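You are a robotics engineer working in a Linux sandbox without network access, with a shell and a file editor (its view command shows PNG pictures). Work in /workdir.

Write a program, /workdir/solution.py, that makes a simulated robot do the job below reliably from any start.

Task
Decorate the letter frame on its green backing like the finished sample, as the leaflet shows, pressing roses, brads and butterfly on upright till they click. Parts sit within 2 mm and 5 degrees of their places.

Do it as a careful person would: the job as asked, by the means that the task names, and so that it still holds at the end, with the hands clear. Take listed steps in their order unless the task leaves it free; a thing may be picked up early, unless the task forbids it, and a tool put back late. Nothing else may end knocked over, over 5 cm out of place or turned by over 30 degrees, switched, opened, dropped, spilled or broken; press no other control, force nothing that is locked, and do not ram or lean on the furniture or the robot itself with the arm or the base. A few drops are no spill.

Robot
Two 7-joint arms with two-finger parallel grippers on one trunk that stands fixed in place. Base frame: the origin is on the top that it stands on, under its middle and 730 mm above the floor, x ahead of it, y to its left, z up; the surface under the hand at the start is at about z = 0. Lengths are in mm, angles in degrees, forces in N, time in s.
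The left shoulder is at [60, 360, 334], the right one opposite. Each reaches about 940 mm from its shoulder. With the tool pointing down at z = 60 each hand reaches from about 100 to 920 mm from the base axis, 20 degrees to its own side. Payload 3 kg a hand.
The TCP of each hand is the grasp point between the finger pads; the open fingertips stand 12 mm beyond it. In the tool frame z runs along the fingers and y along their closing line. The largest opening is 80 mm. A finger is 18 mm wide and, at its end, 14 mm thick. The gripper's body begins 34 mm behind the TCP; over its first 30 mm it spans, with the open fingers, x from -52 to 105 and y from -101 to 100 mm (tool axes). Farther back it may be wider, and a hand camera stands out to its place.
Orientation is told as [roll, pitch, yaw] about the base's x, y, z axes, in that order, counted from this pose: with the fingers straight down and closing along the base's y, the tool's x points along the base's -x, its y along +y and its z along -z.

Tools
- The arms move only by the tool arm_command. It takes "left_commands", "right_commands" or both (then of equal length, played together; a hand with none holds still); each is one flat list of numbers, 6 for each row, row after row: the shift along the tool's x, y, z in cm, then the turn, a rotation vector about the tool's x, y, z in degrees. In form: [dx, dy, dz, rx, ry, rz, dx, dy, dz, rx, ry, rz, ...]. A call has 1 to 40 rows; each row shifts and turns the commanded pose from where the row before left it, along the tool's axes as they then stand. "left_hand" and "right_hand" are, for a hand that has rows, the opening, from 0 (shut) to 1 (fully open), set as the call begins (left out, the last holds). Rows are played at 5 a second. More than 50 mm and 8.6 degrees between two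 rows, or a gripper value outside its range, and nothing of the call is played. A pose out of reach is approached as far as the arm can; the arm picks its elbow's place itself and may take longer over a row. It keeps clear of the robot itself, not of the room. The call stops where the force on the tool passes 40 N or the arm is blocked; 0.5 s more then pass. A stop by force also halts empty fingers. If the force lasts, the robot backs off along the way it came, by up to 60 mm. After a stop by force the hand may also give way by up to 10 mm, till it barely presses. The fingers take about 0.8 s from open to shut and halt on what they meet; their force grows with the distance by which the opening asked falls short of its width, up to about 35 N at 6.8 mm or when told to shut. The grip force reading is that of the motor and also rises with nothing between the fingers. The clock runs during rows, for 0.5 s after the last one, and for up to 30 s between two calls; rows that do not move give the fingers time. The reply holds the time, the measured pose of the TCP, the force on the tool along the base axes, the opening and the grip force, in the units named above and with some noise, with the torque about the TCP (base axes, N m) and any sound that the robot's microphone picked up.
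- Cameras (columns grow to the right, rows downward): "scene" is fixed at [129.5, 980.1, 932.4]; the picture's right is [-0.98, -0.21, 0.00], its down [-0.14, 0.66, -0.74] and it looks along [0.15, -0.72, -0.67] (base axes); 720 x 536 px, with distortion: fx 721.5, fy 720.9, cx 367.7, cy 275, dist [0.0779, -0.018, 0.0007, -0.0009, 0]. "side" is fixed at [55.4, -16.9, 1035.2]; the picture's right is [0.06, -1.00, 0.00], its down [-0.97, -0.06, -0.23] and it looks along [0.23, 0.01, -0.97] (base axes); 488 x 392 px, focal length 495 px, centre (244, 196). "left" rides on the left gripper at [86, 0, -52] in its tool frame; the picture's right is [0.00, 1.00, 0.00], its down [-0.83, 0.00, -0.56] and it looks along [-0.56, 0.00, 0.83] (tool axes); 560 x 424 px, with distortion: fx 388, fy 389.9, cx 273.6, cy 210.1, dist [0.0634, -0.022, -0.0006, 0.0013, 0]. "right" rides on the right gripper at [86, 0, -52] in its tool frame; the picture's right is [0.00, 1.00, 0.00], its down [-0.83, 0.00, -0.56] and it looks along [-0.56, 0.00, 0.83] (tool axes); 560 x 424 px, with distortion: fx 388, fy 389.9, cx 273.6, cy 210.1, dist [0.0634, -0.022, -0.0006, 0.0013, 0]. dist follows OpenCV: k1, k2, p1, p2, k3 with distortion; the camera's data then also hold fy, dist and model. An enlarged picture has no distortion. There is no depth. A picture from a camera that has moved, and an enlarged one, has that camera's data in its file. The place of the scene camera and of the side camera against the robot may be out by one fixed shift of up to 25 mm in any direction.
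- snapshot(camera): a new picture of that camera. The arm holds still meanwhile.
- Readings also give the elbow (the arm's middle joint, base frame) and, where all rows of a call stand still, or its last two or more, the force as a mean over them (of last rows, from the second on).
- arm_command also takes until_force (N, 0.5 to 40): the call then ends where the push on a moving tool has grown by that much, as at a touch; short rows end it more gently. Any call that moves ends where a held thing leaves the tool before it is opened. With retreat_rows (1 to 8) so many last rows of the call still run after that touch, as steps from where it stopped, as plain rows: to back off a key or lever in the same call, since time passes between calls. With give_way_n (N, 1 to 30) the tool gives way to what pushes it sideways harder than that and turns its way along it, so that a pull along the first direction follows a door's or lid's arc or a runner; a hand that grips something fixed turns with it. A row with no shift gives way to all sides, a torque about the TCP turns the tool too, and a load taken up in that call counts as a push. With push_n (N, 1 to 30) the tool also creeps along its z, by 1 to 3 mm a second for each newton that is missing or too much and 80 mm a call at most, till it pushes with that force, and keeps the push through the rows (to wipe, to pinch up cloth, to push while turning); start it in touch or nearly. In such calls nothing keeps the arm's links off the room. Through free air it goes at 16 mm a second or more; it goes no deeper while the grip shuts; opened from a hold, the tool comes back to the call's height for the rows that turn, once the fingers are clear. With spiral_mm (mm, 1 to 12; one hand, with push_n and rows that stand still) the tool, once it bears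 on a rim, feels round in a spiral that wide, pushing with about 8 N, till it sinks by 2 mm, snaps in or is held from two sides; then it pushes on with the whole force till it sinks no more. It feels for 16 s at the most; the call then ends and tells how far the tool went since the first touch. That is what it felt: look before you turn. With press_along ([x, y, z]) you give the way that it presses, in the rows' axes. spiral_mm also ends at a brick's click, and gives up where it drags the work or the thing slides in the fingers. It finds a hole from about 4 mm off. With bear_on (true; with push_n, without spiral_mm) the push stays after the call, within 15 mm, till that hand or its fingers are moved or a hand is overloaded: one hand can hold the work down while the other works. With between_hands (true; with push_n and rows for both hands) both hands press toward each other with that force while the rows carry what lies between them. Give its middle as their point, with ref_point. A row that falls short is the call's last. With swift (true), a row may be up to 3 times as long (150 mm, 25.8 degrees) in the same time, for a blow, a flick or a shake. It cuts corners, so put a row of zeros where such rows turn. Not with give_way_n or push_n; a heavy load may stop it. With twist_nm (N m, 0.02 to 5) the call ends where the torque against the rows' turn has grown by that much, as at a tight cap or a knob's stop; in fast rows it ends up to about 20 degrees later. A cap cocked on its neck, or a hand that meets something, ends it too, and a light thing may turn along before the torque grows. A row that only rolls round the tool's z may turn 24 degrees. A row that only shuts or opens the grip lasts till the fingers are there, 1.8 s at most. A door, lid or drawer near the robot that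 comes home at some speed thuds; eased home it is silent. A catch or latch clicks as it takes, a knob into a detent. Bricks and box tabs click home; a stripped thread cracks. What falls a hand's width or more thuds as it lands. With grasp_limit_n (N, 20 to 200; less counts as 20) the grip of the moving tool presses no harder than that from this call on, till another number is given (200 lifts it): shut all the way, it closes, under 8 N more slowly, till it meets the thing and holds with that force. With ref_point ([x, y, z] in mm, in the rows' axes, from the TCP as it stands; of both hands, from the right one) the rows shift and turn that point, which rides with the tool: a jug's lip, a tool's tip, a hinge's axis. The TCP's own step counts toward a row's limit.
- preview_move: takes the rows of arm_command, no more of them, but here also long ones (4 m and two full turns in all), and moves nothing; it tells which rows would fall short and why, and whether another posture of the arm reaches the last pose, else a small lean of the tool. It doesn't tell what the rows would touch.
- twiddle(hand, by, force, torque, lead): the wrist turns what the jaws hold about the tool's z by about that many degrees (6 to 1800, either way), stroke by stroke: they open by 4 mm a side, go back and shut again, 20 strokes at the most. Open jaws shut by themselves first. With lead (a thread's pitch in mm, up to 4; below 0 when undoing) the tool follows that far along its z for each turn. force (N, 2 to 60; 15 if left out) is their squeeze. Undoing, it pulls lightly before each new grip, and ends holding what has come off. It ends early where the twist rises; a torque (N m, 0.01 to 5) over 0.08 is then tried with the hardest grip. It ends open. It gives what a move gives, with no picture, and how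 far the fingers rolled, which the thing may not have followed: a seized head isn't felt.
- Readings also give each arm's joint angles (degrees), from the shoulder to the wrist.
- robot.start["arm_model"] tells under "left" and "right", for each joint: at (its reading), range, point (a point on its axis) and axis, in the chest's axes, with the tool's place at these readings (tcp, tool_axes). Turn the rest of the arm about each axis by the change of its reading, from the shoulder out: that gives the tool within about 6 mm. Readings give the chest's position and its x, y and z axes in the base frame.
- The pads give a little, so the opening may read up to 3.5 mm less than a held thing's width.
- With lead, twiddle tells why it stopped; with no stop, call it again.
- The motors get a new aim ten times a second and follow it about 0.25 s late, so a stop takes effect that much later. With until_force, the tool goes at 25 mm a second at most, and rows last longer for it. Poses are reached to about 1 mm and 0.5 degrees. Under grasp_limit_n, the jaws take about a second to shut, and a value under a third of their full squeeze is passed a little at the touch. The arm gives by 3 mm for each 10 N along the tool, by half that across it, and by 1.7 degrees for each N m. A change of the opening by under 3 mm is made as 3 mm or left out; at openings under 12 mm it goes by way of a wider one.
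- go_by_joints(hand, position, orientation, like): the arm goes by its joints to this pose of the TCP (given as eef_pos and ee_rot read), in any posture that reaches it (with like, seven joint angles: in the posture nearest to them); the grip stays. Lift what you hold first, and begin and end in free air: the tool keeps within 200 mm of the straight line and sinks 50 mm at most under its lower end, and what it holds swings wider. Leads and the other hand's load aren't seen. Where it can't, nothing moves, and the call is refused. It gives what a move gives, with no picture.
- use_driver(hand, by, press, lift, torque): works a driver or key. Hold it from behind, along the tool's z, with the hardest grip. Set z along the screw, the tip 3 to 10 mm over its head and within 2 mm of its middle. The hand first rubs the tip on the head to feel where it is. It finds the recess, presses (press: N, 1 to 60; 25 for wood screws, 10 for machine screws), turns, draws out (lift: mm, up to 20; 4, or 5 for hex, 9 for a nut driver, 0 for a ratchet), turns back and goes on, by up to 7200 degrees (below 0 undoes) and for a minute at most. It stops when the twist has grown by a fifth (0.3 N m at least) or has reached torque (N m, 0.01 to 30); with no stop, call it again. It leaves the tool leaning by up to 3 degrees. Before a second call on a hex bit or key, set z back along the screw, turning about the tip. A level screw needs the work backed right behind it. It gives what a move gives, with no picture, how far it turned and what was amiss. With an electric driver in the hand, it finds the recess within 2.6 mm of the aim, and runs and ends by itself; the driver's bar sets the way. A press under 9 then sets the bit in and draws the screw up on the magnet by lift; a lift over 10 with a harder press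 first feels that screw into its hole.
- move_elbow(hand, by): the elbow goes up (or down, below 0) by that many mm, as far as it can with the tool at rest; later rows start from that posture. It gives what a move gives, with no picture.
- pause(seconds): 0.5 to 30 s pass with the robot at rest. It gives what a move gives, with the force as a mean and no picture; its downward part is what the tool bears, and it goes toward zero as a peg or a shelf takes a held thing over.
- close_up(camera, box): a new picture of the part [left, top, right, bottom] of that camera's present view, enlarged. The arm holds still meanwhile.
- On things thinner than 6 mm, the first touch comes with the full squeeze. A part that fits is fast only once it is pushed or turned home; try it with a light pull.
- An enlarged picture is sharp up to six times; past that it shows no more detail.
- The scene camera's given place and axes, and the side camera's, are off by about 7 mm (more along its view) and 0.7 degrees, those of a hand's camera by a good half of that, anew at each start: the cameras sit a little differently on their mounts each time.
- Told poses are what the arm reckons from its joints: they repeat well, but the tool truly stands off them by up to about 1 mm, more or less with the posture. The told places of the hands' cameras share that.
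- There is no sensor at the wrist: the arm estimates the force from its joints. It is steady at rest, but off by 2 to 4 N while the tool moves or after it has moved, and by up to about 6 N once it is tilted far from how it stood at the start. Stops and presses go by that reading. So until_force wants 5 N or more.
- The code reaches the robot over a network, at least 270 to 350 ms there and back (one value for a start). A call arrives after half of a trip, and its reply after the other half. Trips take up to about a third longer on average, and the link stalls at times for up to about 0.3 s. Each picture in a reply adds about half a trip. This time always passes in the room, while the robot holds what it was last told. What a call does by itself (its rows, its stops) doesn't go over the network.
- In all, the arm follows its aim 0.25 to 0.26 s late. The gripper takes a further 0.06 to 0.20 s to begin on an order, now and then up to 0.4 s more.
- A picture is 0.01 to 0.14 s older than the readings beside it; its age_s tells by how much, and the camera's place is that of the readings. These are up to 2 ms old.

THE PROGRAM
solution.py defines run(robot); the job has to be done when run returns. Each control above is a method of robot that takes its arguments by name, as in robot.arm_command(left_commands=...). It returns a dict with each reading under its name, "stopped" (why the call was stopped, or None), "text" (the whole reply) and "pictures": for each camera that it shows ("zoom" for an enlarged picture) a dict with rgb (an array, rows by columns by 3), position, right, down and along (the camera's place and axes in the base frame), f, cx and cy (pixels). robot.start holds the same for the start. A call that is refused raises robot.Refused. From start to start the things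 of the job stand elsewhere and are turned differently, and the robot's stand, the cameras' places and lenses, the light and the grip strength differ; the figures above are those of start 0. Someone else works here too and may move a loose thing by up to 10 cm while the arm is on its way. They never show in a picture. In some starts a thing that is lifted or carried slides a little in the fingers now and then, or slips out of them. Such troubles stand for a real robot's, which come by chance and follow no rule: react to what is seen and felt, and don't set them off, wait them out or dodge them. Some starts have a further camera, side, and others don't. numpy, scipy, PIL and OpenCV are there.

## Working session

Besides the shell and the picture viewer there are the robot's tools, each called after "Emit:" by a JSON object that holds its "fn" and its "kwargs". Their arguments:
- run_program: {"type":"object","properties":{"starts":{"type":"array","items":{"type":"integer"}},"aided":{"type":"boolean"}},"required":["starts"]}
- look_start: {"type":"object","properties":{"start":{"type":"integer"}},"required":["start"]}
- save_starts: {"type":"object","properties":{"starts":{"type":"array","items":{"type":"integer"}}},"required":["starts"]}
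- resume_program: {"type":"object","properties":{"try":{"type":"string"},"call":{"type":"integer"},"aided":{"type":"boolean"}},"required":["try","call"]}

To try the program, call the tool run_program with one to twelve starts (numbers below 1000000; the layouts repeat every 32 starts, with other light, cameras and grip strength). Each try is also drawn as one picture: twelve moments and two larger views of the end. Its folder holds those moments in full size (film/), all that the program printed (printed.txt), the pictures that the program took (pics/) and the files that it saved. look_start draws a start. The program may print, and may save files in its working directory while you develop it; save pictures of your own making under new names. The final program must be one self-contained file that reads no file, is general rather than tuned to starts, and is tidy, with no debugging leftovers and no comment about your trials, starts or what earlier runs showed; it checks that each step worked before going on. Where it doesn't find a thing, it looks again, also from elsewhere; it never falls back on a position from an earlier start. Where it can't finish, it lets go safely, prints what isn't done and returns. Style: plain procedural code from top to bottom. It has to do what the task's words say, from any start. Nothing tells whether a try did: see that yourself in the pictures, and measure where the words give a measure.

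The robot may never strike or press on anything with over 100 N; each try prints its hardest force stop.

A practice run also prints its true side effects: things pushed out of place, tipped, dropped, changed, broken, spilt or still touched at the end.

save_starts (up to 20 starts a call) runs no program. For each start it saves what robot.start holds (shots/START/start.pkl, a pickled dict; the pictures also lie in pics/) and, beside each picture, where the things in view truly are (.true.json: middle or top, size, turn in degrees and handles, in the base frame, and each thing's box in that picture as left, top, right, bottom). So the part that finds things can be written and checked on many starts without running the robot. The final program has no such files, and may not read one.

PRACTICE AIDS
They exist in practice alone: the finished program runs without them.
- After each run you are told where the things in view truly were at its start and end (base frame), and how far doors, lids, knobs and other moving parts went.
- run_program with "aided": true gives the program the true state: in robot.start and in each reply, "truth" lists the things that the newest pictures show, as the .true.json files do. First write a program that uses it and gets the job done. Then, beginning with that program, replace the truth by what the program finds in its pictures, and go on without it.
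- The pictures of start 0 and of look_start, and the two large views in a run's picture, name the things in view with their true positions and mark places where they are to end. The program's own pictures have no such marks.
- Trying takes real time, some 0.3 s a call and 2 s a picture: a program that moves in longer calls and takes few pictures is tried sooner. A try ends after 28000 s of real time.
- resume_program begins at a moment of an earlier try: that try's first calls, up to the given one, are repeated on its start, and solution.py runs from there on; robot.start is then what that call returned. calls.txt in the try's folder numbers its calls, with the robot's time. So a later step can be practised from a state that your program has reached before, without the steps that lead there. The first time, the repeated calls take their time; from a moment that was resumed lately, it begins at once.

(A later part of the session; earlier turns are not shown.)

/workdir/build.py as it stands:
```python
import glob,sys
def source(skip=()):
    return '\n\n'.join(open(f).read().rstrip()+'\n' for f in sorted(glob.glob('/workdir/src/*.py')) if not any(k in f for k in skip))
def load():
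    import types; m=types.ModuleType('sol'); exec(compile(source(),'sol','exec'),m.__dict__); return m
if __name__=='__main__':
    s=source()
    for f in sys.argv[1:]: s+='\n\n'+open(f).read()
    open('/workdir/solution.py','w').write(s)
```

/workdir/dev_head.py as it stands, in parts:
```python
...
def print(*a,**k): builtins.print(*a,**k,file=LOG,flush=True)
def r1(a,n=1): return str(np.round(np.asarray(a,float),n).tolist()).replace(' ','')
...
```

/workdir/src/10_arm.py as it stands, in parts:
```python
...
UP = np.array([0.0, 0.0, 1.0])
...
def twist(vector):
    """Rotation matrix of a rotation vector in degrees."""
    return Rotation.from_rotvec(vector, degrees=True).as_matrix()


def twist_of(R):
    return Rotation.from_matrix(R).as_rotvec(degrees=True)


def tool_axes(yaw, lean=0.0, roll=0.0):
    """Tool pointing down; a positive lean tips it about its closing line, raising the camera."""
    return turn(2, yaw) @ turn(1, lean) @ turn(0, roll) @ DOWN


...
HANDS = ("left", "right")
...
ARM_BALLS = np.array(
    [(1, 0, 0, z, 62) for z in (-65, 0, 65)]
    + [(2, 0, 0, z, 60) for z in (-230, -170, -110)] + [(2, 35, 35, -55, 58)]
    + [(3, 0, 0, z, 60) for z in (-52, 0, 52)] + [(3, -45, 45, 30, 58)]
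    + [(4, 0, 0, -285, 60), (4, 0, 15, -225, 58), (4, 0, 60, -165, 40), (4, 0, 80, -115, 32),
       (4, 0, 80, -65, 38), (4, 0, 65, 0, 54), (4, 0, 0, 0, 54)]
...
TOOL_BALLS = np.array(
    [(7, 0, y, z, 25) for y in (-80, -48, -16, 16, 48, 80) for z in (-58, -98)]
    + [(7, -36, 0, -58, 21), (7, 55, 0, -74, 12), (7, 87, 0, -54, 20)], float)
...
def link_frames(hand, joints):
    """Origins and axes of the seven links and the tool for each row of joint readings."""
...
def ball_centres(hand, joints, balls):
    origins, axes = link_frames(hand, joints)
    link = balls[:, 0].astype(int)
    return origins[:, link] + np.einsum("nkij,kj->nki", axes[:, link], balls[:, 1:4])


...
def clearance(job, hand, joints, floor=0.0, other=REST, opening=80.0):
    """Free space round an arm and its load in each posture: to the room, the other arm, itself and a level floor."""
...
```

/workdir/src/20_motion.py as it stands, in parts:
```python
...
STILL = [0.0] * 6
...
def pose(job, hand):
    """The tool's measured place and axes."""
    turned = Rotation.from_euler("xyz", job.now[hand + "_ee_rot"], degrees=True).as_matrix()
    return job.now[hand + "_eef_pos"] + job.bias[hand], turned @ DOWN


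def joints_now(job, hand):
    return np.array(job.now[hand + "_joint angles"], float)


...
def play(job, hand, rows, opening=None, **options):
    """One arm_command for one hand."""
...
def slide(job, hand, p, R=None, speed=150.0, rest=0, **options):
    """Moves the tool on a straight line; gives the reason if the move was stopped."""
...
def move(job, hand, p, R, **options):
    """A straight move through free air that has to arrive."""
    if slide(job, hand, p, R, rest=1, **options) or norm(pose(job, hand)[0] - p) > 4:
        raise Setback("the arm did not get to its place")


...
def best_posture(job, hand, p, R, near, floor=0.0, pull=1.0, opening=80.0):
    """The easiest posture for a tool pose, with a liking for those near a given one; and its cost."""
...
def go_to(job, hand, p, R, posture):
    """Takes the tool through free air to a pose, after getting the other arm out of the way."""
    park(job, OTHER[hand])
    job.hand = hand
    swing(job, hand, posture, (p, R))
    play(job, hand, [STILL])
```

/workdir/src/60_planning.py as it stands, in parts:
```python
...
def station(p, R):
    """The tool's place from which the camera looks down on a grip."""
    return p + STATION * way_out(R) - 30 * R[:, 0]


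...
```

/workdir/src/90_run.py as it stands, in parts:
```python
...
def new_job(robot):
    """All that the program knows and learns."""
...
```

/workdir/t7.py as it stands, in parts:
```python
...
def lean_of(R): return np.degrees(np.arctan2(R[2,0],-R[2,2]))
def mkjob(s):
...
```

View /workdir/start0/pics/000_scene.png

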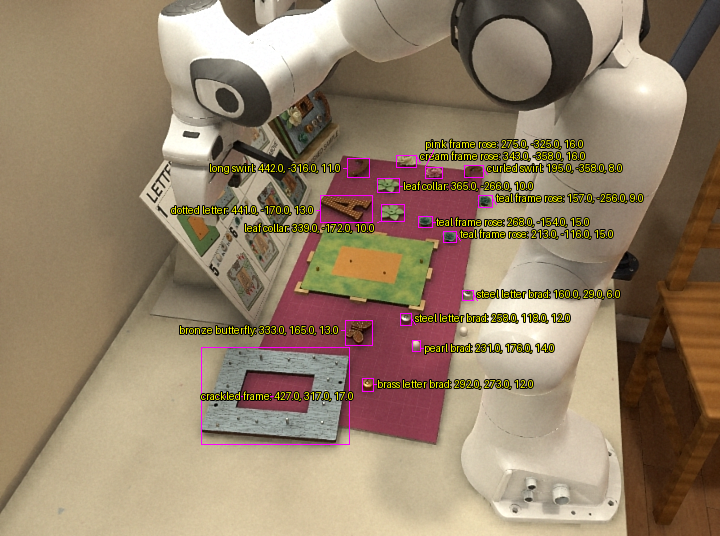

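```bash
cd /workdir; awk '/\[331\]/,0' runs/014_start38/log.txt | cut -c1-200 | head -105
```

```text
  [331] t497.2 arm l [430.7,-104.6,36.7] [0.9,0.3,-89.4] F[-0.8,1.5,5.3] o26.1/21.1  {'until_force': 8.0} 
  [332] t501.0 arm l [430.6,-105.1,35.0] [0.9,0.1,-89.5] F[-6.7,9.4,27.7] o26.1/20.4  {'push_n': 28} heard: snap 
  [333] t502.2 arm l [430.6,-105.3,35.0] [0.9,0.1,-89.5] F[-6.6,9.0,27.6] o26.1/20.7   
  [334] t504.4 arm l [430.8,-105.2,35.0] [1.0,0.0,-89.6] F[1.8,2.4,-0.6] o32.0/0.0  {'left_hand': 0.4} 
  [335] t505.6 arm l [430.5,-105.4,37.8] [1.0,0.0,-89.6] F[1.6,0.4,-0.7] o32.0/0.0   
  [336] t506.9 arm l [430.3,-104.9,79.9] [1.0,0.0,-89.6] F[0.1,1.3,0.6] o32.3/0.0   
  [338] t508.8 arm l [428.4,-124.6,144.5] [0.9,0.1,-89.6] F[0.3,1.1,-0.2] o32.3/0.0   
  [339] t509.8 arm l [428.8,-124.7,144.6] [1.0,0.0,-89.6] F[0.6,1.0,-0.1] o32.3/0.0   
measure [98, 99] butterfly [430.9,-105.4,21.4] yaw -89.4 tilt 2.7 s0.77 moved [-0.7,0.67,0.38] [1.6,-2.6,0.4]
SEAT butterfly [ 0. 81.  8.] t 509.8 call 340 OK ('[0.76,-0.07,-0.36]', '[2.4,1.2,0.4]', np.float64(0.77))
plan collar left [226.5,-384.4,23.1] yaw 39 lean 45 w 48.5 cost 18.7 STAGE
  [341] t513.5 go_ l [348.3,-242.6,106.0] [-17.0,9.4,-29.8] F[0.4,1.7,-0.5] o32.3/0.1 [42,40,21,100,9,42,24]  
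  [342] t515.8 go_ l [284.4,-343.7,121.7] [2.5,45.0,39.2] F[0.6,-0.3,1.6] o32.3/0.0 [37,54,37,86,23,44,81]  
  [343] t516.8 arm l [284.3,-343.6,121.5] [2.4,45.1,39.1] F[0.8,0.2,1.5] o32.3/0.1   
ident 100 1 [226.0,-387.0,6.0] collar [226.3,-386.7,6.5] yaw 55.3 tilt 1.1 m167 s0.94 o0.02
plan collar left [226.7,-383.3,23.4] yaw 38 lean 46 w 48.5 cost 14.7 STAGE
  [345] t519.5 arm l [240.8,-372.9,63.7] [0.4,46.2,37.4] F[0.3,3.5,1.5] o57.1/0.0  {'left_hand': 0.72} 
measure [100, 101] collar [226.3,-387.0,6.2] yaw 55.4 tilt 0.8 s0.90 moved [-0.02,-0.22,-0.35] [-0.2,-0.4,0.0]
plan collar left [226.6,-383.5,23.0] yaw 37 lean 46 w 48.5 cost 14.7 STAGE
  [347] t522.0 arm l [240.7,-372.9,64.2] [-0.2,45.9,37.1] F[-0.2,3.6,1.0] o57.1/0.1  {'left_hand': 0.72} 
  [348] t524.6 arm l [225.9,-383.3,23.0] [-0.1,45.9,37.1] F[0.4,1.5,2.1] o57.1/0.1  {'until_force': 8.0} 
  [349] t526.4 arm l [225.9,-383.3,23.2] [-0.2,45.9,37.1] F[0.4,1.4,2.2] o44.2/3.8  {'left_hand': 0.54} 
hold 102 collar shift [0.25,-0.71,0.54] turn [4.8,-5.2,9.6] s0.72 at [-10.9,-3.9,13.6] axis [0.754,0.179,-0.632]
  [351] t528.3 arm l [225.3,-383.2,48.9] [-0.2,45.9,37.1] F[0.8,1.5,-0.5] o44.2/4.1   
  [352] t529.9 arm l [268.8,-349.6,130.3] [-0.2,45.8,37.1] F[-0.3,1.7,0.9] o44.2/3.8   
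  [353] t531.8 go_ l [415.4,-303.3,119.1] [0.2,50.0,30.0] F[0.7,-0.3,0.6] o44.2/4.6 [33,64,31,64,23,68,69]  
  [354] t532.8 arm l [415.0,-303.5,119.1] [0.2,49.9,30.1] F[0.9,-0.4,0.7] o44.2/3.8   
  [355] t534.4 arm l [351.0,-340.9,69.9] [0.2,49.9,30.1] F[-0.8,1.3,-1.7] o44.2/4.0   
  [356] t537.0 arm l [351.3,-340.6,24.4] [0.2,49.9,30.1] F[0.4,2.5,2.5] o44.2/3.7  {'until_force': 8.0} 
  [357] t538.6 arm l [351.1,-340.7,24.5] [0.2,49.9,30.1] F[0.4,2.5,2.5] o54.5/0.0  {'left_hand': 0.68} 
  [358] t539.8 arm l [356.9,-337.6,38.8] [0.2,49.9,30.1] F[0.1,1.8,0.2] o54.5/0.1   
  [359] t541.1 arm l [367.7,-331.5,65.6] [0.2,49.9,30.1] F[0.2,1.4,-1.2] o54.5/0.1   
  [360] t542.5 arm l [409.3,-306.1,128.8] [0.3,49.9,30.1] F[-0.8,1.9,-1.6] o54.5/0.0   
plan collar left [350.9,-341.7,22.1] yaw -45 lean -10 w 48.5 cost 1.4 direct
  [361] t544.7 go_ l [367.2,-350.7,156.1] [-2.4,-9.8,-44.6] F[1.6,1.3,-0.4] o54.5/0.1 [52,49,20,76,-22,48,33]  
  [362] t545.7 arm l [368.0,-350.6,156.8] [-2.5,-9.7,-44.6] F[1.1,1.1,-0.2] o54.5/0.1   
ident 103 1 [350.0,-345.0,6.0] collar [349.3,-344.9,6.7] yaw 45.9 tilt 0.7 m165 s0.93 o0.02
plan collar left [350.9,-343.1,20.7] yaw -44 lean -1 w 48.5 cost -3.0 direct
  [364] t548.0 arm l [350.4,-342.8,64.8] [0.3,-0.8,-44.0] F[-0.5,0.1,0.0] o57.4/0.1  {'left_hand': 0.72} 
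measure [103, 104] collar [349.6,-345.3,5.7] yaw 45.8 tilt 1.1 s0.88 moved [0.27,-0.34,-1.02] [-0.4,-0.1,-0.1]
plan collar left [351.1,-343.3,19.7] yaw -44 lean -1 w 48.5 cost -3.0 direct
  [366] t549.9 arm l [350.4,-342.9,64.1] [-0.1,-1.1,-44.0] F[-0.5,0.5,-0.2] o57.4/0.0  {'left_hand': 0.72} 
  [367] t552.5 arm l [350.6,-343.6,19.0] [-0.1,-1.1,-44.0] F[1.1,1.6,1.9] o57.4/0.1  {'until_force': 8.0} 
  [368] t554.3 arm l [350.8,-343.6,19.2] [-0.1,-1.1,-44.0] F[1.1,1.6,1.9] o44.6/4.2  {'left_hand': 0.54} 
hold 105 collar shift [-0.65,-0.05,0.32] turn [-0.8,0.3,-1.5] s0.67 at [-0.7,-2.5,14.0] axis [-0.007,-0.014,-1.0]
  [370] t556.2 arm l [350.8,-343.7,43.9] [-0.1,-1.1,-44.0] F[-0.8,2.6,-1.2] o46.5/0.7   
  [371] t557.8 arm l [363.7,-356.8,144.8] [-0.1,-1.1,-44.1] F[-0.7,1.1,-0.4] o44.2/4.6   
  [372] t560.0 go_ l [415.8,-178.6,165.2] [-0.6,-0.4,-37.1] F[0.6,1.9,1.0] o44.2/4.8 [38,29,20,106,-13,47,27]  
  [373] t561.0 arm l [415.8,-179.0,165.5] [-0.5,-0.3,-37.1] F[0.8,1.6,0.9] o44.2/5.1   
base [106] frame [349.14,-105.59,14.46] -89.93 moved [-0.85,-0.56,0.71]
  [375] t563.1 arm l [389.6,-162.9,80.9] [-0.5,-0.4,-37.1] F[1.2,0.4,2.3] o44.2/4.9   
base [106, 107] frame [349.36,-105.53,13.7] -89.94 moved [0.22,0.06,-0.77]
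hold 108 collar shift [-0.91,0.09,0.59] turn [-0.3,-0.5,0.2] s0.64 at [-1.6,-2.4,14.6] axis [0.002,-0.019,-1.0]
  [378] t566.3 arm l [389.5,-162.2,53.1] [-0.7,0.2,-37.1] F[-1.0,0.3,0.7] o44.2/4.6  {'until_force': 12} 
  [379] t567.5 arm l [390.4,-162.6,53.0] [-1.2,-0.1,-37.1] F[-1.4,0.7,0.5] o44.2/4.5   
  [380] t568.6 arm l [389.3,-162.2,52.9] [-1.2,-0.1,-37.1] F[-1.4,0.7,1.0] o44.2/4.4   
  [381] t569.9 arm l [389.7,-162.9,53.3] [-0.9,0.6,-37.1] F[-1.2,1.3,0.8] o44.2/4.3   
  [382] t571.0 arm l [389.5,-162.6,53.1] [-1.2,0.0,-37.1] F[-1.8,1.2,0.9] o44.2/5.2   
  [383] t573.4 arm l [389.8,-163.3,35.4] [-1.1,-0.1,-37.1] F[1.7,0.3,2.1] o44.2/5.2  {'until_force': 8.0} 
  [384] t575.0 arm l [389.8,-163.3,35.4] [-1.2,-0.1,-37.1] F[1.3,0.3,2.2] o54.1/0.0  {'left_hand': 0.68} 
  [385] t576.2 arm l [389.8,-162.7,50.1] [-1.2,0.0,-37.1] F[1.6,3.0,-0.4] o54.1/0.1   
  [386] t577.4 arm l [390.1,-162.4,80.5] [-1.2,-0.1,-37.1] F[0.9,0.7,0.4] o54.1/0.2   
  [388] t579.2 arm l [406.8,-173.1,145.0] [-1.1,0.0,-37.1] F[1.0,1.4,-1.1] o54.1/0.0   
  [389] t580.2 arm l [406.8,-173.2,144.6] [-1.2,-0.1,-37.1] F[1.0,1.4,-0.9] o54.1/0.0   
measure [109, 110] collar [388.3,-165.5,22.3] yaw 52.9 tilt 0.3 s0.85 moved [-1.22,0.86,1.31] [-0.2,-0.0,-1.2]
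SEAT collar [60. 40.  8.] t 580.2 call 390 OK ('[0.03,-1.14,0.72]', '[0.1,-0.4,-1.2]', np.float64(0.85))
plan collar left [282.7,-260.7,20.3] yaw -114 lean 1 w 48.5 cost 1.0 direct
  [391] t583.4 go_ l [270.9,-289.3,149.0] [-0.4,1.1,-114.1] F[0.1,3.7,0.5] o54.1/0.1 [44,41,34,93,-27,55,-26]  
  [392] t584.4 arm l [271.3,-289.2,149.1] [-0.4,1.1,-114.4] F[0.4,3.1,0.8] o54.1/0.1   
ident 111 1 [285.0,-262.0,6.0] collar [285.4,-261.1,6.6] yaw 11.7 tilt 0.8 m171 s0.95 o0.06
plan collar left [283.1,-259.9,20.6] yaw -114 lean -1 w 48.5 cost -3.0 direct
  [394] t586.8 arm l [282.7,-259.2,65.3] [0.2,-0.9,-114.5] F[0.0,0.9,1.6] o57.1/0.1  {'left_hand': 0.72} 
measure [111, 112] collar [285.4,-261.2,6.2] yaw 11.7 tilt 0.7 s0.92 moved [-0.03,-0.07,-0.42] [0.2,0.1,-0.1]
plan collar left [283.1,-260.0,20.2] yaw -114 lean -1 w 48.5 cost -3.0 direct
  [396] t588.7 arm l [282.6,-259.3,65.5] [0.1,-0.9,-114.5] F[-0.1,1.0,1.6] o57.1/0.0  {'left_hand': 0.72} 
  [397] t591.3 arm l [282.9,-260.0,20.1] [0.1,-0.8,-114.5] F[1.6,0.6,1.5] o57.1/0.0  {'until_force': 8.0} 
  [398] t593.1 arm l [282.7,-259.8,19.7] [0.1,-0.9,-114.5] F[1.6,0.7,1.3] o44.6/4.7  {'left_hand': 0.54} 
hold 113 collar shift [-0.13,0.0,0.53] turn [0.4,0.4,0.8] s0.65 at [-0.1,2.5,14.2] axis [-0.01,0.007,-1.0]
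  [400] t595.0 arm l [282.7,-260.1,44.4] [0.2,-0.9,-114.6] F[2.3,-0.2,0.2] o44.6/4.3   
  [401] t596.6 arm l [274.5,-277.0,145.3] [0.2,-0.9,-114.6] F[0.1,3.2,0.5] o44.6/4.4   
  [402] t598.6 go_ l [329.5,-73.7,165.7] [0.5,-0.6,-71.1] F[0.5,-0.2,2.1] o44.6/4.5 [38,9,20,136,-6,35,-9]  
  [403] t599.6 arm l [329.3,-74.1,165.6] [0.5,-0.4,-71.3] F[0.4,-0.1,2.2] o44.6/4.5   
base [114] frame [348.54,-104.63,13.93] -89.99 moved [-0.82,0.9,0.23]
  [405] t601.6 arm l [320.4,-46.5,86.0] [0.6,-0.5,-71.3] F[-0.5,1.8,0.3] o43.2/0.0   stopped in row 4 (left hand): the held thing left the tool; the commanded pose is now the measured one STOP
Setback with the collar: the arm did not get to its place
  [406] t603.0 arm l [325.6,-65.7,145.2] [0.5,-0.5,-71.3] F[-0.4,2.1,0.3] o43.2/0.0   
  [407] t605.0 go_ l [403.4,28.8,150.4] [-0.2,-0.8,-29.8] F[-1.0,0.7,-0.6] o43.2/0.1 [32,6,11,142,-2,31,16]  
  [408] t606.0 arm l [403.2,28.4,150.3] [-0.1,-0.8,-30.0] F[-1.1,0.7,-0.6] o43.2/0.2   
  [409] t607.8 arm l [377.8,43.4,65.4] [-0.1,-0.8,-30.0] F[0.5,0.0,2.4] o43.2/0.0   
  [410] t610.4 arm l [377.7,43.3,20.1] [-0.1,-0.7,-30.0] F[0.6,1.5,0.9] o43.2/0.1  {'until_force': 8.0} 
  [411] t612.0 arm l [377.6,43.3,20.1] [-0.1,-0.8,-30.0] F[0.6,1.5,0.9] o54.1/0.1  {'left_hand': 0.68} 
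  [412] t613.2 arm l [376.8,43.2,34.7] [-0.1,-0.8,-30.0] F[-1.5,2.4,0.0] o54.1/0.0   
  [413] t614.4 arm l [376.3,44.3,64.8] [-0.1,-0.8,-30.0] F[-0.1,0.0,1.6] o54.1/0.0   
  [414] t615.8 arm l [393.2,34.1,145.0] [-0.1,-0.8,-30.0] F[1.4,0.5,0.0] o54.1/0.1   
plan collar left [377.9,43.3,20.1] yaw -31 lean 0 w 48.5 cost 0.9 direct
  [415] t617.2 go_ l [404.2,29.0,149.4] [-0.2,-0.2,-30.5] F[0.4,1.2,0.6] o54.1/0.1 [28,6,16,142,-3,32,16]  
  [416] t618.2 arm l [404.1,28.9,149.5] [-0.2,-0.3,-30.5] F[0.3,1.2,0.7] o54.1/0.1   
ident 115 1 [379.0,45.0,6.0] None
ident 115 11 [379.0,45.0,6.0] None
Setback with the collar: the collar is not where it was seen
  [418] t621.9 arm l [404.1,28.9,149.4] [-0.2,-0.3,-30.5] F[0.3,1.2,0.7] o62.0/0.0  {'left_hand': 0.78} 
  [419] t624.5 go_ l [412.7,19.8,338.1] [-0.1,33.8,-37.0] F[0.7,4.2,-1.7] o62.0/0.0 [22,12,22,100,0,101,8]  
  [420] t625.6 arm l [412.4,19.7,338.2] [-0.1,33.8,-37.0] F[0.6,4.4,-1.6] o62.0/0.0   
  [422] t627.7 go_ l [461.7,110.6,208.4] [-0.3,34.1,-6.0] F[0.7,-0.1,0.3] o62.0/0.0 [4,16,25,116,6,80,21]  
  [423] t628.7 arm l [461.7,110.5,208.2] [-0.2,33.9,-6.1] F[0.6,-0.9,0.8] o62.0/0.1   
```

```bash
cd /workdir; sed -n 60,140p runs/014_start38/log.txt | cut -c1-190
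```

```text
ident 38 11 [164.0,-226.0,0.0] teal rose [166.0,-233.0,6.5] yaw 44.5 tilt 62.6 m28 s0.65 o0.10
ident 39 11 [94.0,-58.0,0.0] None
LOOSE 20 [('frame', '[394.0,239.0,7.0]', 1, 699), ('butterfly', '[182.0,254.0,6.0]', 2, 82), ('steel brad', '[176.0,133.0,6.0]', 2, 45), ('brass brad', '[156.0,96.0,0.0]', 1, 56), ('frame', 
plan frame right [384.4,159.2,20.9] yaw -7 lean 0 w 42 cost 36.0 direct
  [74] t109.1 go_ r [363.2,7.4,286.0] [-12.1,8.0,52.9] F[-0.4,-0.4,0.0] o79.9/0.0 [32,-5,22,130,-11,63,6]  
  [75] t111.5 go_ r [415.1,157.7,150.6] [-0.5,0.1,-7.1] F[0.2,1.6,-1.6] o79.9/0.2 [43,28,13,109,-9,45,68]  
  [76] t112.5 arm r [415.0,157.0,150.3] [-0.6,0.1,-7.2] F[-0.5,0.4,-2.1] o79.9/0.1   
Setback with the frame: the frame is not where it was seen
plan frame right [334.2,242.0,21.3] yaw -97 lean 1 w 44 cost 1.7 direct
  [78] t115.8 go_ r [394.9,171.4,146.6] [-0.2,0.9,60.7] F[-2.6,-0.4,-0.1] o79.9/0.1 [40,29,19,109,-14,45,6]  
  [79] t118.3 go_ r [373.5,185.0,145.5] [0.6,0.4,128.0] F[-0.4,0.6,-1.4] o79.9/0.1 [37,30,25,108,-17,46,-57]  
  [80] t120.8 go_ r [352.1,198.4,147.0] [0.1,-0.2,-164.5] F[-2.0,-0.9,-1.6] o79.9/0.0 [35,31,29,108,-21,46,-120]  
  [81] t123.2 go_ r [331.2,212.5,151.0] [-0.1,0.8,-97.0] F[-0.6,-0.1,0.2] o79.9/0.1 [32,33,35,108,-25,46,-183]  
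  [82] t124.2 arm r [331.3,212.4,151.1] [-0.1,0.8,-97.1] F[-0.5,0.0,0.3] o79.9/0.1   
plan frame right [333.8,242.8,19.9] yaw -97 lean 0 w 44 cost -2.3 direct
  [84] t126.8 arm r [334.5,243.5,64.7] [-0.1,0.0,-97.1] F[-1.3,0.5,1.2] o53.1/0.0  {'right_hand': 0.66} 
measure [41, 42] frame [393.8,239.1,6.2] yaw 173.0 tilt 0.3 s0.92 moved [-0.09,-0.29,-0.1] [0.2,-0.1,0.1]
plan frame right [333.7,242.4,19.7] yaw -97 lean 0 w 44 cost -2.3 direct
  [86] t128.7 arm r [334.7,243.5,64.9] [-0.1,0.1,-97.2] F[-1.8,1.2,0.8] o53.1/0.0  {'right_hand': 0.66} 
  [87] t131.5 arm r [334.1,242.9,19.5] [-0.1,0.0,-97.1] F[-1.2,-1.2,-1.0] o53.1/0.1  {'until_force': 8.0} 
  [88] t134.3 arm r [334.1,242.9,19.7] [0.0,0.0,-97.2] F[-0.7,0.1,-1.0] o43.6/20.9  {'grasp_limit_n': 25.0, 'right_hand': 0.0} 
hold 43 frame shift [-1.27,-0.01,-0.13] turn [-0.6,-1.2,0.4] s0.71 at [3.1,60.0,13.2] axis [0.018,-0.012,-1.0]
  [90] t136.2 arm r [334.1,242.8,44.9] [-0.1,0.1,-97.1] F[-1.5,2.3,-1.0] o43.6/21.0   
  [91] t137.8 arm r [331.9,223.0,144.9] [-0.2,0.0,-97.2] F[-1.5,-0.5,-1.8] o43.6/20.7   
  [92] t140.5 go_ r [382.3,95.1,138.9] [5.6,2.4,179.2] F[-2.2,-0.5,-0.2] o43.6/20.3 [36,21,20,123,-18,42,-111]  
  [93] t143.2 go_ r [408.5,-43.3,152.9] [-1.6,6.3,90.7] F[0.6,1.1,-1.5] o43.6/20.6 [36,6,8,141,-11,37,-39]  
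  [94] t145.8 go_ r [385.6,-162.8,157.1] [-0.8,1.3,0.3] F[-1.5,1.2,-2.5] o43.6/21.1 [39,-8,-8,158,-2,31,33]  
  [95] t146.8 arm r [385.6,-162.7,157.0] [-0.8,1.3,0.4] F[-1.4,1.2,-2.5] o43.6/20.6   
base [44] backing [349.28,-104.8,14.44] -90.16 moved [-0.17,0.04,0.44]
  [97] t148.9 arm r [353.1,-164.5,73.1] [-0.8,1.0,0.0] F[-1.2,-0.5,-1.8] o43.6/20.4   
base [44, 45] backing [349.67,-104.95,14.05] -89.95 moved [0.39,-0.15,-0.4]
hold 46 frame shift [0.54,-0.14,0.23] turn [0.7,1.1,-0.3] s0.93 at [3.7,59.9,13.5] axis [-0.001,0.0,-1.0]
  [100] t152.3 arm r [354.2,-164.5,39.6] [-0.2,-0.2,0.0] F[-1.1,0.5,-0.6] o43.6/20.0  {'until_force': 12} 
  [101] t153.5 arm r [354.2,-164.0,39.9] [0.3,0.2,0.0] F[0.1,1.4,-1.8] o43.6/20.9   
  [102] t154.7 arm r [354.1,-164.1,39.4] [0.1,-0.3,0.0] F[-1.8,-0.8,-1.7] o43.6/21.2   
  [103] t155.9 arm r [354.1,-164.1,39.4] [0.1,-0.3,0.0] F[-1.9,-0.8,-1.8] o43.6/20.4   
  [104] t157.1 arm r [355.1,-164.3,39.8] [-0.4,0.3,0.0] F[-0.9,-0.3,0.3] o43.6/20.5   
  [105] t159.1 arm r [354.9,-164.8,28.1] [-0.1,0.1,0.0] F[-2.1,-0.7,-0.4] o43.6/21.0  {'until_force': 8.0} 
  [106] t160.7 arm r [355.0,-164.7,27.6] [-0.1,0.1,0.0] F[-2.6,0.2,0.2] o49.8/0.1  {'right_hand': 0.62} 
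  [107] t161.9 arm r [354.7,-164.9,42.2] [-0.1,0.1,0.0] F[-1.7,2.4,1.4] o49.8/0.0   
  [108] t163.1 arm r [354.4,-165.0,72.4] [-0.1,0.1,0.0] F[-2.3,0.4,-0.5] o49.8/0.1   
  [110] t164.9 arm r [374.2,-164.7,145.4] [-0.1,0.1,0.0] F[-2.0,0.4,-1.9] o49.8/0.0   
  [111] t165.9 arm r [374.3,-164.5,145.0] [-0.1,0.1,0.0] F[-2.0,0.4,-1.8] o49.8/0.1   
measure [47, 48] frame [349.7,-105.3,14.1] yaw -89.9 tilt 0.0 s0.88 moved [-0.44,0.31,-0.35] [0.2,-0.2,0.1]
SEAT frame [0. 0. 0.] t 165.9 call 112 OK ('[0.32,0.06,0.04]', '[0.0,0.1,0.1]', np.float64(0.88))
plan curled swirl right [405.7,-347.9,21.4] yaw 35 lean -1 w 12.3 cost 2.0 direct
  [113] t169.6 go_ r [429.7,-331.8,152.0] [0.2,-1.4,34.8] F[-1.7,2.6,-1.9] o49.8/0.0 [3,-10,2,162,2,26,-33]  
  [114] t170.8 arm r [429.7,-331.5,151.9] [0.2,-1.4,34.9] F[-1.5,2.6,-1.2] o49.8/0.1   
ident 49 1 [390.0,-347.0,6.0] curled swirl [390.2,-346.7,6.2] yaw 81.0 tilt 2.6 m119 s0.92 o0.05
plan curled swirl right [406.3,-348.0,21.4] yaw 35 lean -2 w 12.3 cost -2.1 direct
  [116] t173.4 arm r [407.0,-349.2,66.2] [1.4,-2.1,35.0] F[-0.6,2.5,1.4] o21.8/0.0  {'right_hand': 0.27} 
measure [49, 50] curled swirl [390.2,-347.1,6.6] yaw 81.2 tilt 0.4 s0.88 moved [0.02,-0.45,0.44] [-2.2,0.5,0.3]
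plan curled swirl right [406.4,-347.8,21.7] yaw 35 lean 0 w 12.3 cost -2.2 direct
  [118] t175.6 arm r [407.2,-346.8,66.4] [0.0,-0.6,35.0] F[0.7,-1.2,1.9] o21.8/0.0  {'right_hand': 0.27} 
  [119] t178.2 arm r [407.7,-347.1,21.4] [0.0,-0.6,35.0] F[-3.7,1.8,0.3] o21.8/0.1  {'until_force': 8.0} 
  [120] t181.2 arm r [407.7,-347.2,21.5] [0.0,-0.6,35.0] F[-3.7,1.8,0.3] o11.9/20.8  {'grasp_limit_n': 25.0, 'right_hand': 0.0} 
hold 51 curled swirl shift [0.61,-0.33,0.12] turn [0.5,0.6,-1.1] s0.82 at [13.9,9.5,14.7] axis [-0.013,0.008,-1.0]
  [122] t183.1 arm r [407.7,-347.4,45.9] [0.0,-0.6,35.0] F[-0.3,-0.8,-0.2] o11.9/20.1   
  [123] t184.6 arm r [423.5,-336.0,144.6] [0.0,-0.6,35.0] F[-2.5,0.9,-1.4] o11.9/20.3   
  [124] t186.8 go_ r [436.8,-253.4,154.5] [-0.6,1.7,96.9] F[0.0,0.6,1.0] o11.9/20.0 [-0,-7,17,158,1,29,-81]  
  [125] t189.0 go_ r [422.5,-158.9,159.6] [1.4,1.4,160.0] F[0.3,-1.6,0.2] o11.9/19.8 [-6,-5,36,153,2,31,-131]  
  [126] t191.2 go_ r [381.6,-60.8,167.4] [0.2,-0.6,-137.4] F[-1.8,1.4,0.4] o11.9/20.2 [-12,-2,55,148,3,34,-182]  
  [127] t192.2 arm r [381.9,-61.1,167.6] [0.2,-0.6,-137.4] F[-2.1,1.6,-0.6] o11.9/19.5   
base [52] frame [349.7,-105.37,13.82] -89.92 moved [-0.03,-0.1,-0.28]
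  [129] t194.5 arm r [404.1,-42.3,82.1] [0.2,-0.5,-137.4] F[-1.3,0.0,-1.3] o11.9/19.8   
base [52, 53] frame [349.69,-105.37,13.66] -89.93 moved [-0.01,0.01,-0.15]
hold 54 curled swirl shift [-0.05,0.04,0.04] turn [-0.1,-0.2,0.2] s0.90 at [13.8,9.5,14.8] axis [-0.01,0.006,-1.0]
  [132] t198.1 arm r [404.3,-42.4,45.8] [0.2,-0.6,-136.9] F[-3.0,1.2,0.6] o11.9/20.3  {'until_force': 12} 
  [133] t199.3 arm r [403.1,-42.2,45.6] [0.4,-0.4,-137.4] F[-0.9,1.7,0.4] o11.9/21.1   
  [134] t200.5 arm r [404.3,-41.5,46.7] [0.4,-0.4,-136.9] F[-1.6,1.1,-1.1] o11.9/21.1   
  [135] t201.7 arm r [404.1,-42.7,45.5] [0.1,-0.6,-137.2] F[-3.1,-0.1,-1.7] o11.9/20.1   
  [136] t202.9 arm r [404.3,-41.4,45.3] [0.1,-0.6,-137.2] F[-3.2,1.7,-1.8] o11.9/20.0   
  [137] t204.5 arm r [404.0,-41.3,37.6] [0.1,-0.5,-137.2] F[-2.0,0.1,2.7] o11.9/20.1  {'until_force': 8.0} 
  [138] t206.1 arm r [404.0,-41.7,36.0] [0.1,-0.5,-137.2] F[-0.9,0.3,0.5] o17.8/0.1  {'right_hand': 0.23} 
  [139] t207.3 arm r [403.6,-42.3,51.4] [0.2,-0.5,-137.2] F[-0.9,0.3,0.7] o17.8/0.1   
  [140] t208.7 arm r [403.6,-42.2,80.9] [0.2,-0.5,-137.3] F[-1.6,0.2,-0.1] o17.8/0.1   
  [142] t210.6 arm r [389.3,-55.6,145.7] [0.1,-0.5,-137.2] F[-1.0,0.3,-1.3] o17.8/0.1   
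  [143] t211.6 arm r [389.3,-55.5,145.7] [0.2,-0.5,-137.2] F[-2.4,0.3,0.0] o17.8/0.0   
measure [55, 56] curled swirl [419.3,-40.1,22.2] yaw -90.4 tilt 1.3 s0.85 moved [-0.19,-0.51,-0.43] [-1.2,0.4,-0.4]
SEAT curled swirl [-65.  70.   8.] t 211.6 call 144 OK ('[-0.17,-0.28,0.35]', '[-0.5,-1.1,-0.5]', np.float64(0.85))
plan long swirl right [425.7,-432.2,20.9] yaw -16 lean -1 w 12.6 cost 8.8 direct
```

```bash
cd /workdir; cat > exp1.py <<'EOF'
def run(robot):
    job=new_job(robot); job.backing.p[1]=0
    rng=np.random.default_rng(1)
    def err(h,p,R): 
        q,A=pose(job,h); return r1(q-p,1)+r1(twist_of(A@R.T),1)
    for k in range(8):
        h='left'; yaw=[0,-60,-120,40,-90,150,-30,90][k]; R=tool_axes(yaw); p=np.array([rng.uniform(280,430),rng.uniform(-150,150),110.])
        J,c=best_posture(job,h,station(p,R),R,joints_now(job,h)); go_to(job,h,station(p,R),R,J)
        out=[]
        move(job,h,p+45*UP,R); out.append('hov '+err(h,p+45*UP,R))
        if k%2==0:
            slide(job,h,p+9*UP,R,25,until_force=12); out.append('dn '+err(h,p+9*UP,R))
            for n in (2,5,10):
                play(job,h,[STILL]*n); out.append(f'w{n} '+err(h,p+9*UP,R))
            slide(job,h,p+4*UP,R,12,until_force=12); out.append('d4 '+err(h,p+4*UP,R))
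            slide(job,h,p,R,12,until_force=12); out.append('d0 '+err(h,p,R))
        else:
            off=np.zeros(3); Q=np.eye(3)
            for z in (24,16,10,5,0):
                slide(job,h,p+z*UP+off,Q@R,25,until_force=12); out.append(f'z{z} '+err(h,p+z*UP,R)+' off'+r1(off))
                q,A=pose(job,h); off=off+0.6*(p+z*UP-q); Q=twist(0.6*twist_of(R@A.T))@Q
        print('K',k,*out,sep='\n   ')
        slide(job,h,p+100*UP,R)
EOF
python3 build.py dev_head.py exp1.py; (for i in $(seq 1 12); do top -bn1 | head -12 | tail -6; sleep 10; done > /tmp/top.txt 2>&1 &)
```

```text
(no output)
```

Emit:
{"fn": "run_program", "kwargs": {"starts": [11]}}

```text
start 11: the program ran to its end; ended at 148 s after 85 calls; force stops 0; side effects: none; picture: runs/015_start11/film.png
truly, at the start (base frame, mm): crackled frame middle [379.0, 170.0, 17.0], turned 178.0 degrees; dotted letter middle [418.0, -270.0, 13.0], turned -98.0 degrees; curled swirl middle [469.0, -344.0, 11.0], turned 95.0 degrees; long swirl middle [423.0, -471.0, 9.0], turned 28.0 degrees; leaf collar middle [310.0, -272.0, 10.0], turned -90.0 degrees; leaf collar middle [311.0, -357.0, 10.0], turned -65.0 degrees; cream frame rose middle [398.0, -383.0, 16.0], turned 133.0 degrees; pink frame rose middle [214.0, -464.0, 16.0], turned -64.0 degrees; teal frame rose middle [229.0, -345.0, 15.0], turned -136.0 degrees; teal frame rose middle [156.0, -122.0, 10.0], turned -149.0 degrees; teal frame rose middle [156.0, -232.0, 10.0], turned 155.0 degrees; bronze butterfly middle [217.0, 71.0, 13.0], turned 145.0 degrees; brass letter brad middle [197.0, -59.0, 12.0], turned -74.0 degrees; steel letter brad middle [342.0, 26.0, 12.0], turned 105.0 degrees; steel letter brad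 middle [58.0, -53.0, 6.0], turned -176.0 degrees; pearl brad middle [164.0, 269.0, 8.0], turned -150.0 degrees
truly, at the end (base frame, mm): crackled frame middle [379.0, 170.0, 17.0], turned 178.0 degrees; dotted letter middle [418.0, -270.0, 13.0], turned -98.0 degrees; curled swirl middle [469.0, -344.0, 11.0], turned 95.0 degrees; long swirl middle [423.0, -471.0, 9.0], turned 28.0 degrees; leaf collar middle [310.0, -272.0, 10.0], turned -90.0 degrees; leaf collar middle [311.0, -357.0, 10.0], turned -65.0 degrees; cream frame rose middle [398.0, -383.0, 16.0], turned 133.0 degrees; pink frame rose middle [214.0, -464.0, 16.0], turned -64.0 degrees; teal frame rose middle [229.0, -345.0, 15.0], turned -136.0 degrees; teal frame rose middle [156.0, -122.0, 10.0], turned -149.0 degrees; teal frame rose middle [156.0, -232.0, 10.0], turned 155.0 degrees; bronze butterfly middle [217.0, 71.0, 13.0], turned 145.0 degrees; brass letter brad middle [197.0, -59.0, 12.0], turned -74.0 degrees; steel letter brad middle [342.0, 26.0, 12.0], turned 105.0 degrees; steel letter brad middle [58.0, -53.0, 6.0], turned -176.0 degrees; pearl brad middle [164.0, 269.0, 8.0], turned -150.0 degrees
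```

```bash
cd /workdir; grep -v "^  \[" runs/015_start11/log.txt; cat /tmp/top.txt | cut -c1-110 | sed -n 7,30p
```

```text
K
   0
   hov [-0.3,-0.2,0.3][0.0,0.0,0.0]
   dn [-0.2,-0.2,0.3][0.0,0.0,0.1]
   w2 [-0.2,-0.2,0.4][0.0,0.0,0.1]
   w5 [-0.2,-0.2,0.4][0.0,0.0,0.1]
   w10 [-0.2,-0.2,0.4][0.0,0.0,0.1]
   d4 [-0.6,-0.1,-0.1][0.0,0.0,0.1]
   d0 [-0.3,-0.3,0.4][0.0,0.0,0.1]
K
   1
   hov [0.2,0.0,0.4][0.0,-0.2,-0.2]
   z24 [0.1,0.1,0.4][0.0,-0.2,-0.1] off[0.0,0.0,0.0]
   z16 [0.2,0.2,0.2][0.0,0.4,-0.2] off[-0.0,-0.1,-0.2]
   z10 [0.2,0.0,-0.4][0.0,-0.2,0.4] off[-0.2,-0.2,-0.4]
   z5 [-0.0,0.1,0.5][0.0,-0.2,-0.1] off[-0.3,-0.2,-0.1]
   z0 [0.2,0.2,-0.2][0.0,0.4,-0.1] off[-0.2,-0.3,-0.4]
K
   2
   hov [-0.3,0.4,0.3][-0.0,0.1,-0.0]
   dn [0.0,0.2,-0.2][-0.0,0.1,-0.0]
   w2 [-0.1,0.2,0.0][-0.0,0.1,-0.0]
   w5 [-0.1,0.2,0.0][-0.0,0.1,-0.0]
   w10 [-0.1,0.2,0.0][-0.0,0.1,-0.0]
   d4 [0.1,0.6,0.4][-0.0,0.1,-0.0]
   d0 [0.1,-0.3,0.1][-0.0,0.1,-0.0]
K
   3
   hov [-0.5,0.0,0.3][0.2,-0.1,0.0]
   z24 [-0.5,-0.5,0.4][0.1,-0.2,0.0] off[0.0,0.0,0.0]
   z16 [-0.1,-0.1,-0.1][0.1,-0.0,0.1] off[0.3,0.3,-0.2]
   z10 [-0.2,0.1,-0.5][-0.4,-0.0,0.0] off[0.3,0.3,-0.2]
   z5 [-0.2,-0.2,-0.2][0.1,-0.0,0.0] off[0.4,0.2,0.1]
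   z0 [0.3,0.0,0.3][0.2,-0.1,0.0] off[0.5,0.3,0.2]
K
   4
   hov [-0.6,-0.2,-0.2][0.2,-0.0,-0.1]
   dn [-0.3,-0.3,0.2][0.2,-0.0,-0.1]
   w2 [-0.2,-0.2,0.3][0.2,0.0,0.0]
   w5 [-0.2,-0.2,0.3][0.2,0.0,0.0]
   w10 [-0.2,-0.2,0.3][0.2,0.0,0.0]
   d4 [0.1,-0.3,-0.2][0.2,-0.0,-0.1]
   d0 [0.1,-0.2,0.0][0.2,-0.0,-0.1]
K
   5
   hov [-0.3,-0.1,0.1][-0.2,0.0,0.2]
   z24 [-0.2,0.2,0.3][-0.2,0.1,0.2] off[0.0,0.0,0.0]
   z16 [0.2,0.2,0.1][0.2,-0.0,-0.1] off[0.1,-0.1,-0.2]
   z10 [-0.1,-0.4,-0.2][0.2,-0.0,-0.1] off[0.0,-0.2,-0.2]
   z5 [0.3,-0.3,0.1][-0.3,0.1,-0.1] off[0.1,0.1,-0.1]
   z0 [0.1,-0.0,0.0][-0.3,0.1,-0.1] off[-0.1,0.3,-0.2]
K
   6
   hov [-0.2,-0.1,0.1][-0.2,0.1,-0.2]
   dn [-0.3,-0.4,-0.1][-0.1,0.2,-0.2]
   w2 [-0.3,-0.4,0.1][-0.1,0.2,-0.2]
   w5 [-0.3,-0.4,0.1][-0.1,0.2,-0.2]
   w10 [-0.3,-0.4,0.1][-0.1,0.2,-0.2]
   d4 [-0.3,0.6,0.0][-0.1,0.2,-0.2]
   d0 [-0.3,0.7,0.2][-0.1,0.2,-0.2]
K
   7
   hov [-0.3,-0.2,0.4][-0.0,-0.1,-0.1]
   z24 [-0.4,0.1,0.1][-0.0,-0.1,-0.0] off[0.0,0.0,0.0]
   z16 [-0.1,0.4,0.4][-0.1,-0.1,-0.1] off[0.2,-0.0,-0.1]
   z10 [-0.1,-0.2,0.1][-0.1,-0.1,0.0] off[0.3,-0.2,-0.3]
   z5 [-0.2,-0.2,0.1][-0.0,-0.1,-0.1] off[0.3,-0.1,-0.4]
   z0 [0.3,0.1,-0.3][0.0,0.4,-0.0] off[0.4,0.1,-0.4]
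  PID USER      PR  NI    VIRT    RES    SHR S  %CPU  %MEM     TIME+ COMMAND
    1 root      10 -10   65784  13768  10036 S   0.0   0.3   0:31.22 process_a+
    2 root      20   0       0      0      0 S   0.0   0.0   0:00.00 kthreadd
    3 root      20   0       0      0      0 S   0.0   0.0   0:00.00 pool_work+
    4 root       0 -20       0      0      0 I   0.0   0.0   0:00.00 kworker/R+
    5 root       0 -20       0      0      0 I   0.0   0.0   0:00.00 kworker/R+
  PID USER      PR  NI    VIRT    RES    SHR S  %CPU  %MEM     TIME+ COMMAND
    1 root      10 -10   66968  14788  10036 S   0.0   0.4   0:31.26 process_a+
    2 root      20   0       0      0      0 S   0.0   0.0   0:00.00 kthreadd
    3 root      20   0       0      0      0 S   0.0   0.0   0:00.00 pool_work+
    4 root       0 -20       0      0      0 I   0.0   0.0   0:00.00 kworker/R+
    5 root       0 -20       0      0      0 I   0.0   0.0   0:00.00 kworker/R+
  PID USER      PR  NI    VIRT    RES    SHR S  %CPU  %MEM     TIME+ COMMAND
 3986 root      20   0       0      0      0 I   5.0   0.0   0:00.03 kworker/u+
    1 root      10 -10   66384  14212  10036 S   0.0   0.3   0:31.29 process_a+
    2 root      20   0       0      0      0 S   0.0   0.0   0:00.00 kthreadd
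    3 root      20   0       0      0      0 S   0.0   0.0   0:00.00 pool_work+
    4 root       0 -20       0      0      0 I   0.0   0.0   0:00.00 kworker/R+
  PID USER      PR  NI    VIRT    RES    SHR S  %CPU  %MEM     TIME+ COMMAND
    1 root      10 -10   66384  14212  10036 S   0.0   0.3   0:31.32 process_a+
    2 root      20   0       0      0      0 S   0.0   0.0   0:00.00 kthreadd
    3 root      20   0       0      0      0 S   0.0   0.0   0:00.00 pool_work+
    4 root       0 -20       0      0      0 I   0.0   0.0   0:00.00 kworker/R+
    5 root       0 -20       0      0      0 I   0.0   0.0   0:00.00 kworker/R+
```

```bash
cd /workdir; grep -h -B2 "REFUSED" runs/01[34]*/log.txt | cut -c1-420 | head -40; grep -h "Setback\|Trying\|left out" runs/014*/log.txt | cut -c1-150; ls runs/014_start38 runs/014_start38/film | head -40
```

```text
  [76] t114.4 arm r [349.3,369.0,151.1] [0.4,0.1,89.4] F[-0.9,-0.2,3.7] o79.9/0.1   
plan frame left [343.2,626.6,19.8] yaw 0 lean 0 w 44 cost 2.2 direct
REFUSED go_by_joints it found no way there; nothing moved {'hand': 'right', 'position': [578.0374180315105, 105.10691890999064, 313.96454624016576], 'orientation': [-5.138688789603794, 9.760635597707783, 69.76212808826543], 'like': [36.46064363810429, 33.19405297269149, 11.160223388671621, 73.25015287133047, -14.858273661759139, 81.35680508863423, -20.814711666641326]}
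Setback with the frame: the arm refused a move: it found no way there; nothing moved
plan frame left [420.3,686.5,19.8] yaw -90 lean 0 w 42 cost 2.2 direct
REFUSED go_by_joints it found no way there; nothing moved {'hand': 'right', 'position': [576.5385293945152, 63.26940523049904, 312.8110745372643], 'orientation': [-6.939868901839652, 9.573773014576492, 53.72471400503969], 'like': [35.02853137560545, 27.70834064497491, 8.789571669881495, 81.67126843719959, -12.87721066386006, 79.37192490408826, -7.869911090167639]}
Setback with the frame: the frame is not where it was seen
Setback with the letter: the letter is not where it was seen
Setback with the letter: the letter is not where it was seen
Setback with the collar: the arm did not get to its place
Setback with the collar: the collar is not where it was seen
Setback with the collar: no collar was found
    raise Setback(f"no {kind} was found")
<run_path>.Setback: no collar was found
Setback with the frame: the arm refused a move: it found no way there; nothing moved
Setback with the frame: the arm refused a move: it found no way there; nothing moved
Setback with the frame: the frame is not where it was seen
Setback with the frame: the backing does not show where it should be
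Setback with the frame: the backing does not show where it should be
Setback with the frame: the backing does not show where it should be
    raise Setback(f"the {base.kind} does not show where it should be")
<run_path>.Setback: the backing does not show where it should be
runs/014_start38:
calls.txt
film
film.png
log.txt
pics
printed.txt
solution.py
tiles
views.pkl

runs/014_start38/film:
00_0s.png
01_35s.png
02_60s.png
03_97s.png
04_123s.png
05_176s.png
06_220s.png
07_309s.png
08_382s.png
09_528s.png
10_618s.png
11_705s.png
```

```bash
cd /workdir; cat > /tmp/a.py <<'EOF'
import sys; sys.path.insert(0,'/workdir')
from t7 import *
for yb in (0,11):
  job=mkjob(yb)
  for y in (-210,110):
    job.backing.p[1]=y
    for J in ([12,-15,0,100,0,95,0],[0,-28,0,105,0,103,0],[-10,-30,0,100,0,110,0],[0,-35,0,110,0,105,0],[0,-40,0,112,0,108,0]):
        J=np.array(J,float); o,a=link_frames('left',J)
        print(y,J,'tcp',o[0,7].round(),'elbow',o[0,3].round(),'wrist',o[0,5].round(),'lean',round(lean_of(a[0,7])),[clearance(job,h,J[None],0,J).round() for h in HANDS])
  break
J=np.array([[36.46,33.19,11.16,73.25,-14.86,81.36,-20.81],[35.03,27.7,8.79,81.67,-12.88,79.37,-7.87],[49,57,16,60,-20,68,-28]])
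job.backing.p[1]=80
far=np.r_[ARM_BALLS,TOOL_BALLS]
for rest in ([12,-15,0,100,0,95,0],[0,-28,0,105,0,103,0],[0,-35,0,110,0,105,0]):
    c=ball_centres('right',J,far); d=ball_centres('left',np.array(rest,float),far)
    print((norm(c[:,:,None]-d[:,None],axis=-1)-far[:,4][:,None]-far[:,4]).min((1,2)))
EOF
python3 /tmp/a.py; grep -B3 -m1 "REFUSED" runs/014_start42/log.txt | cut -c1-200; grep "go_ r" runs/014_start42/log.txt | sed -n 14,22p | cut -c1-160; python3 -c "
import json;print(json.load(open('/workdir/yb.json')))"
```

```text
-210 [ 12. -15.   0. 100.   0.  95.   0.] tcp [511. 264. 569.] elbow [ 58. 360. 661.] wrist [425. 282. 776.] lean 0 [array([134.]), array([134.])]
-210 [  0. -28.   0. 105.   0. 103.   0.] tcp [428. 360. 612.] elbow [-16. 360. 652.] wrist [340. 360. 819.] lean 0 [array([121.]), array([121.])]
-210 [-10. -30.   0. 100.   0. 110.   0.] tcp [389. 418. 651.] elbow [-25. 345. 649.] wrist [302. 403. 858.] lean 0 [array([108.]), array([108.])]
-210 [  0. -35.   0. 110.   0. 105.   0.] tcp [384. 360. 612.] elbow [-54. 360. 640.] wrist [296. 360. 819.] lean 0 [array([121.]), array([121.])]
-210 [  0. -40.   0. 112.   0. 108.   0.] tcp [348. 360. 619.] elbow [-80. 360. 629.] wrist [260. 360. 826.] lean 0 [array([115.]), array([115.])]
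110 [ 12. -15.   0. 100.   0.  95.   0.] tcp [511. 264. 569.] elbow [ 58. 360. 661.] wrist [425. 282. 776.] lean 0 [array([134.]), array([29.])]
110 [  0. -28.   0. 105.   0. 103.   0.] tcp [428. 360. 612.] elbow [-16. 360. 652.] wrist [340. 360. 819.] lean 0 [array([121.]), array([28.])]
110 [-10. -30.   0. 100.   0. 110.   0.] tcp [389. 418. 651.] elbow [-25. 345. 649.] wrist [302. 403. 858.] lean 0 [array([108.]), array([-7.])]
110 [  0. -35.   0. 110.   0. 105.   0.] tcp [384. 360. 612.] elbow [-54. 360. 640.] wrist [296. 360. 819.] lean 0 [array([121.]), array([28.])]
110 [  0. -40.   0. 112.   0. 108.   0.] tcp [348. 360. 619.] elbow [-80. 360. 629.] wrist [260. 360. 826.] lean 0 [array([115.]), array([28.])]
[ 41.63  62.25 182.08]
[143.73 168.64 188.89]
[155.8  180.02 188.89]
  [75] t113.3 go_ r [349.1,369.1,150.7] [0.4,0.2,89.4] F[-0.9,-0.3,3.6] o79.9/0.1 [58,60,19,54,-17,69,-15]  
  [76] t114.4 arm r [349.3,369.0,151.1] [0.4,0.1,89.4] F[-0.9,-0.2,3.7] o79.9/0.1   
plan frame left [343.2,626.6,19.8] yaw 0 lean 0 w 44 cost 2.2 direct
REFUSED go_by_joints it found no way there; nothing moved {'hand': 'right', 'position': [578.0374180315105, 105.10691890999064, 313.96454624016576], 'orientation': [-5.138688789603794, 9.7606355977077
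[-5, -205, -105, -5, 95, -5, -105, 95, -205, 95, -5, -105, -205, -55, -205, -205, -5, -55, -5, 95, 95, 95, -5, -55, -5, -105, 95, 45, -5, -105, 95, -105]
```

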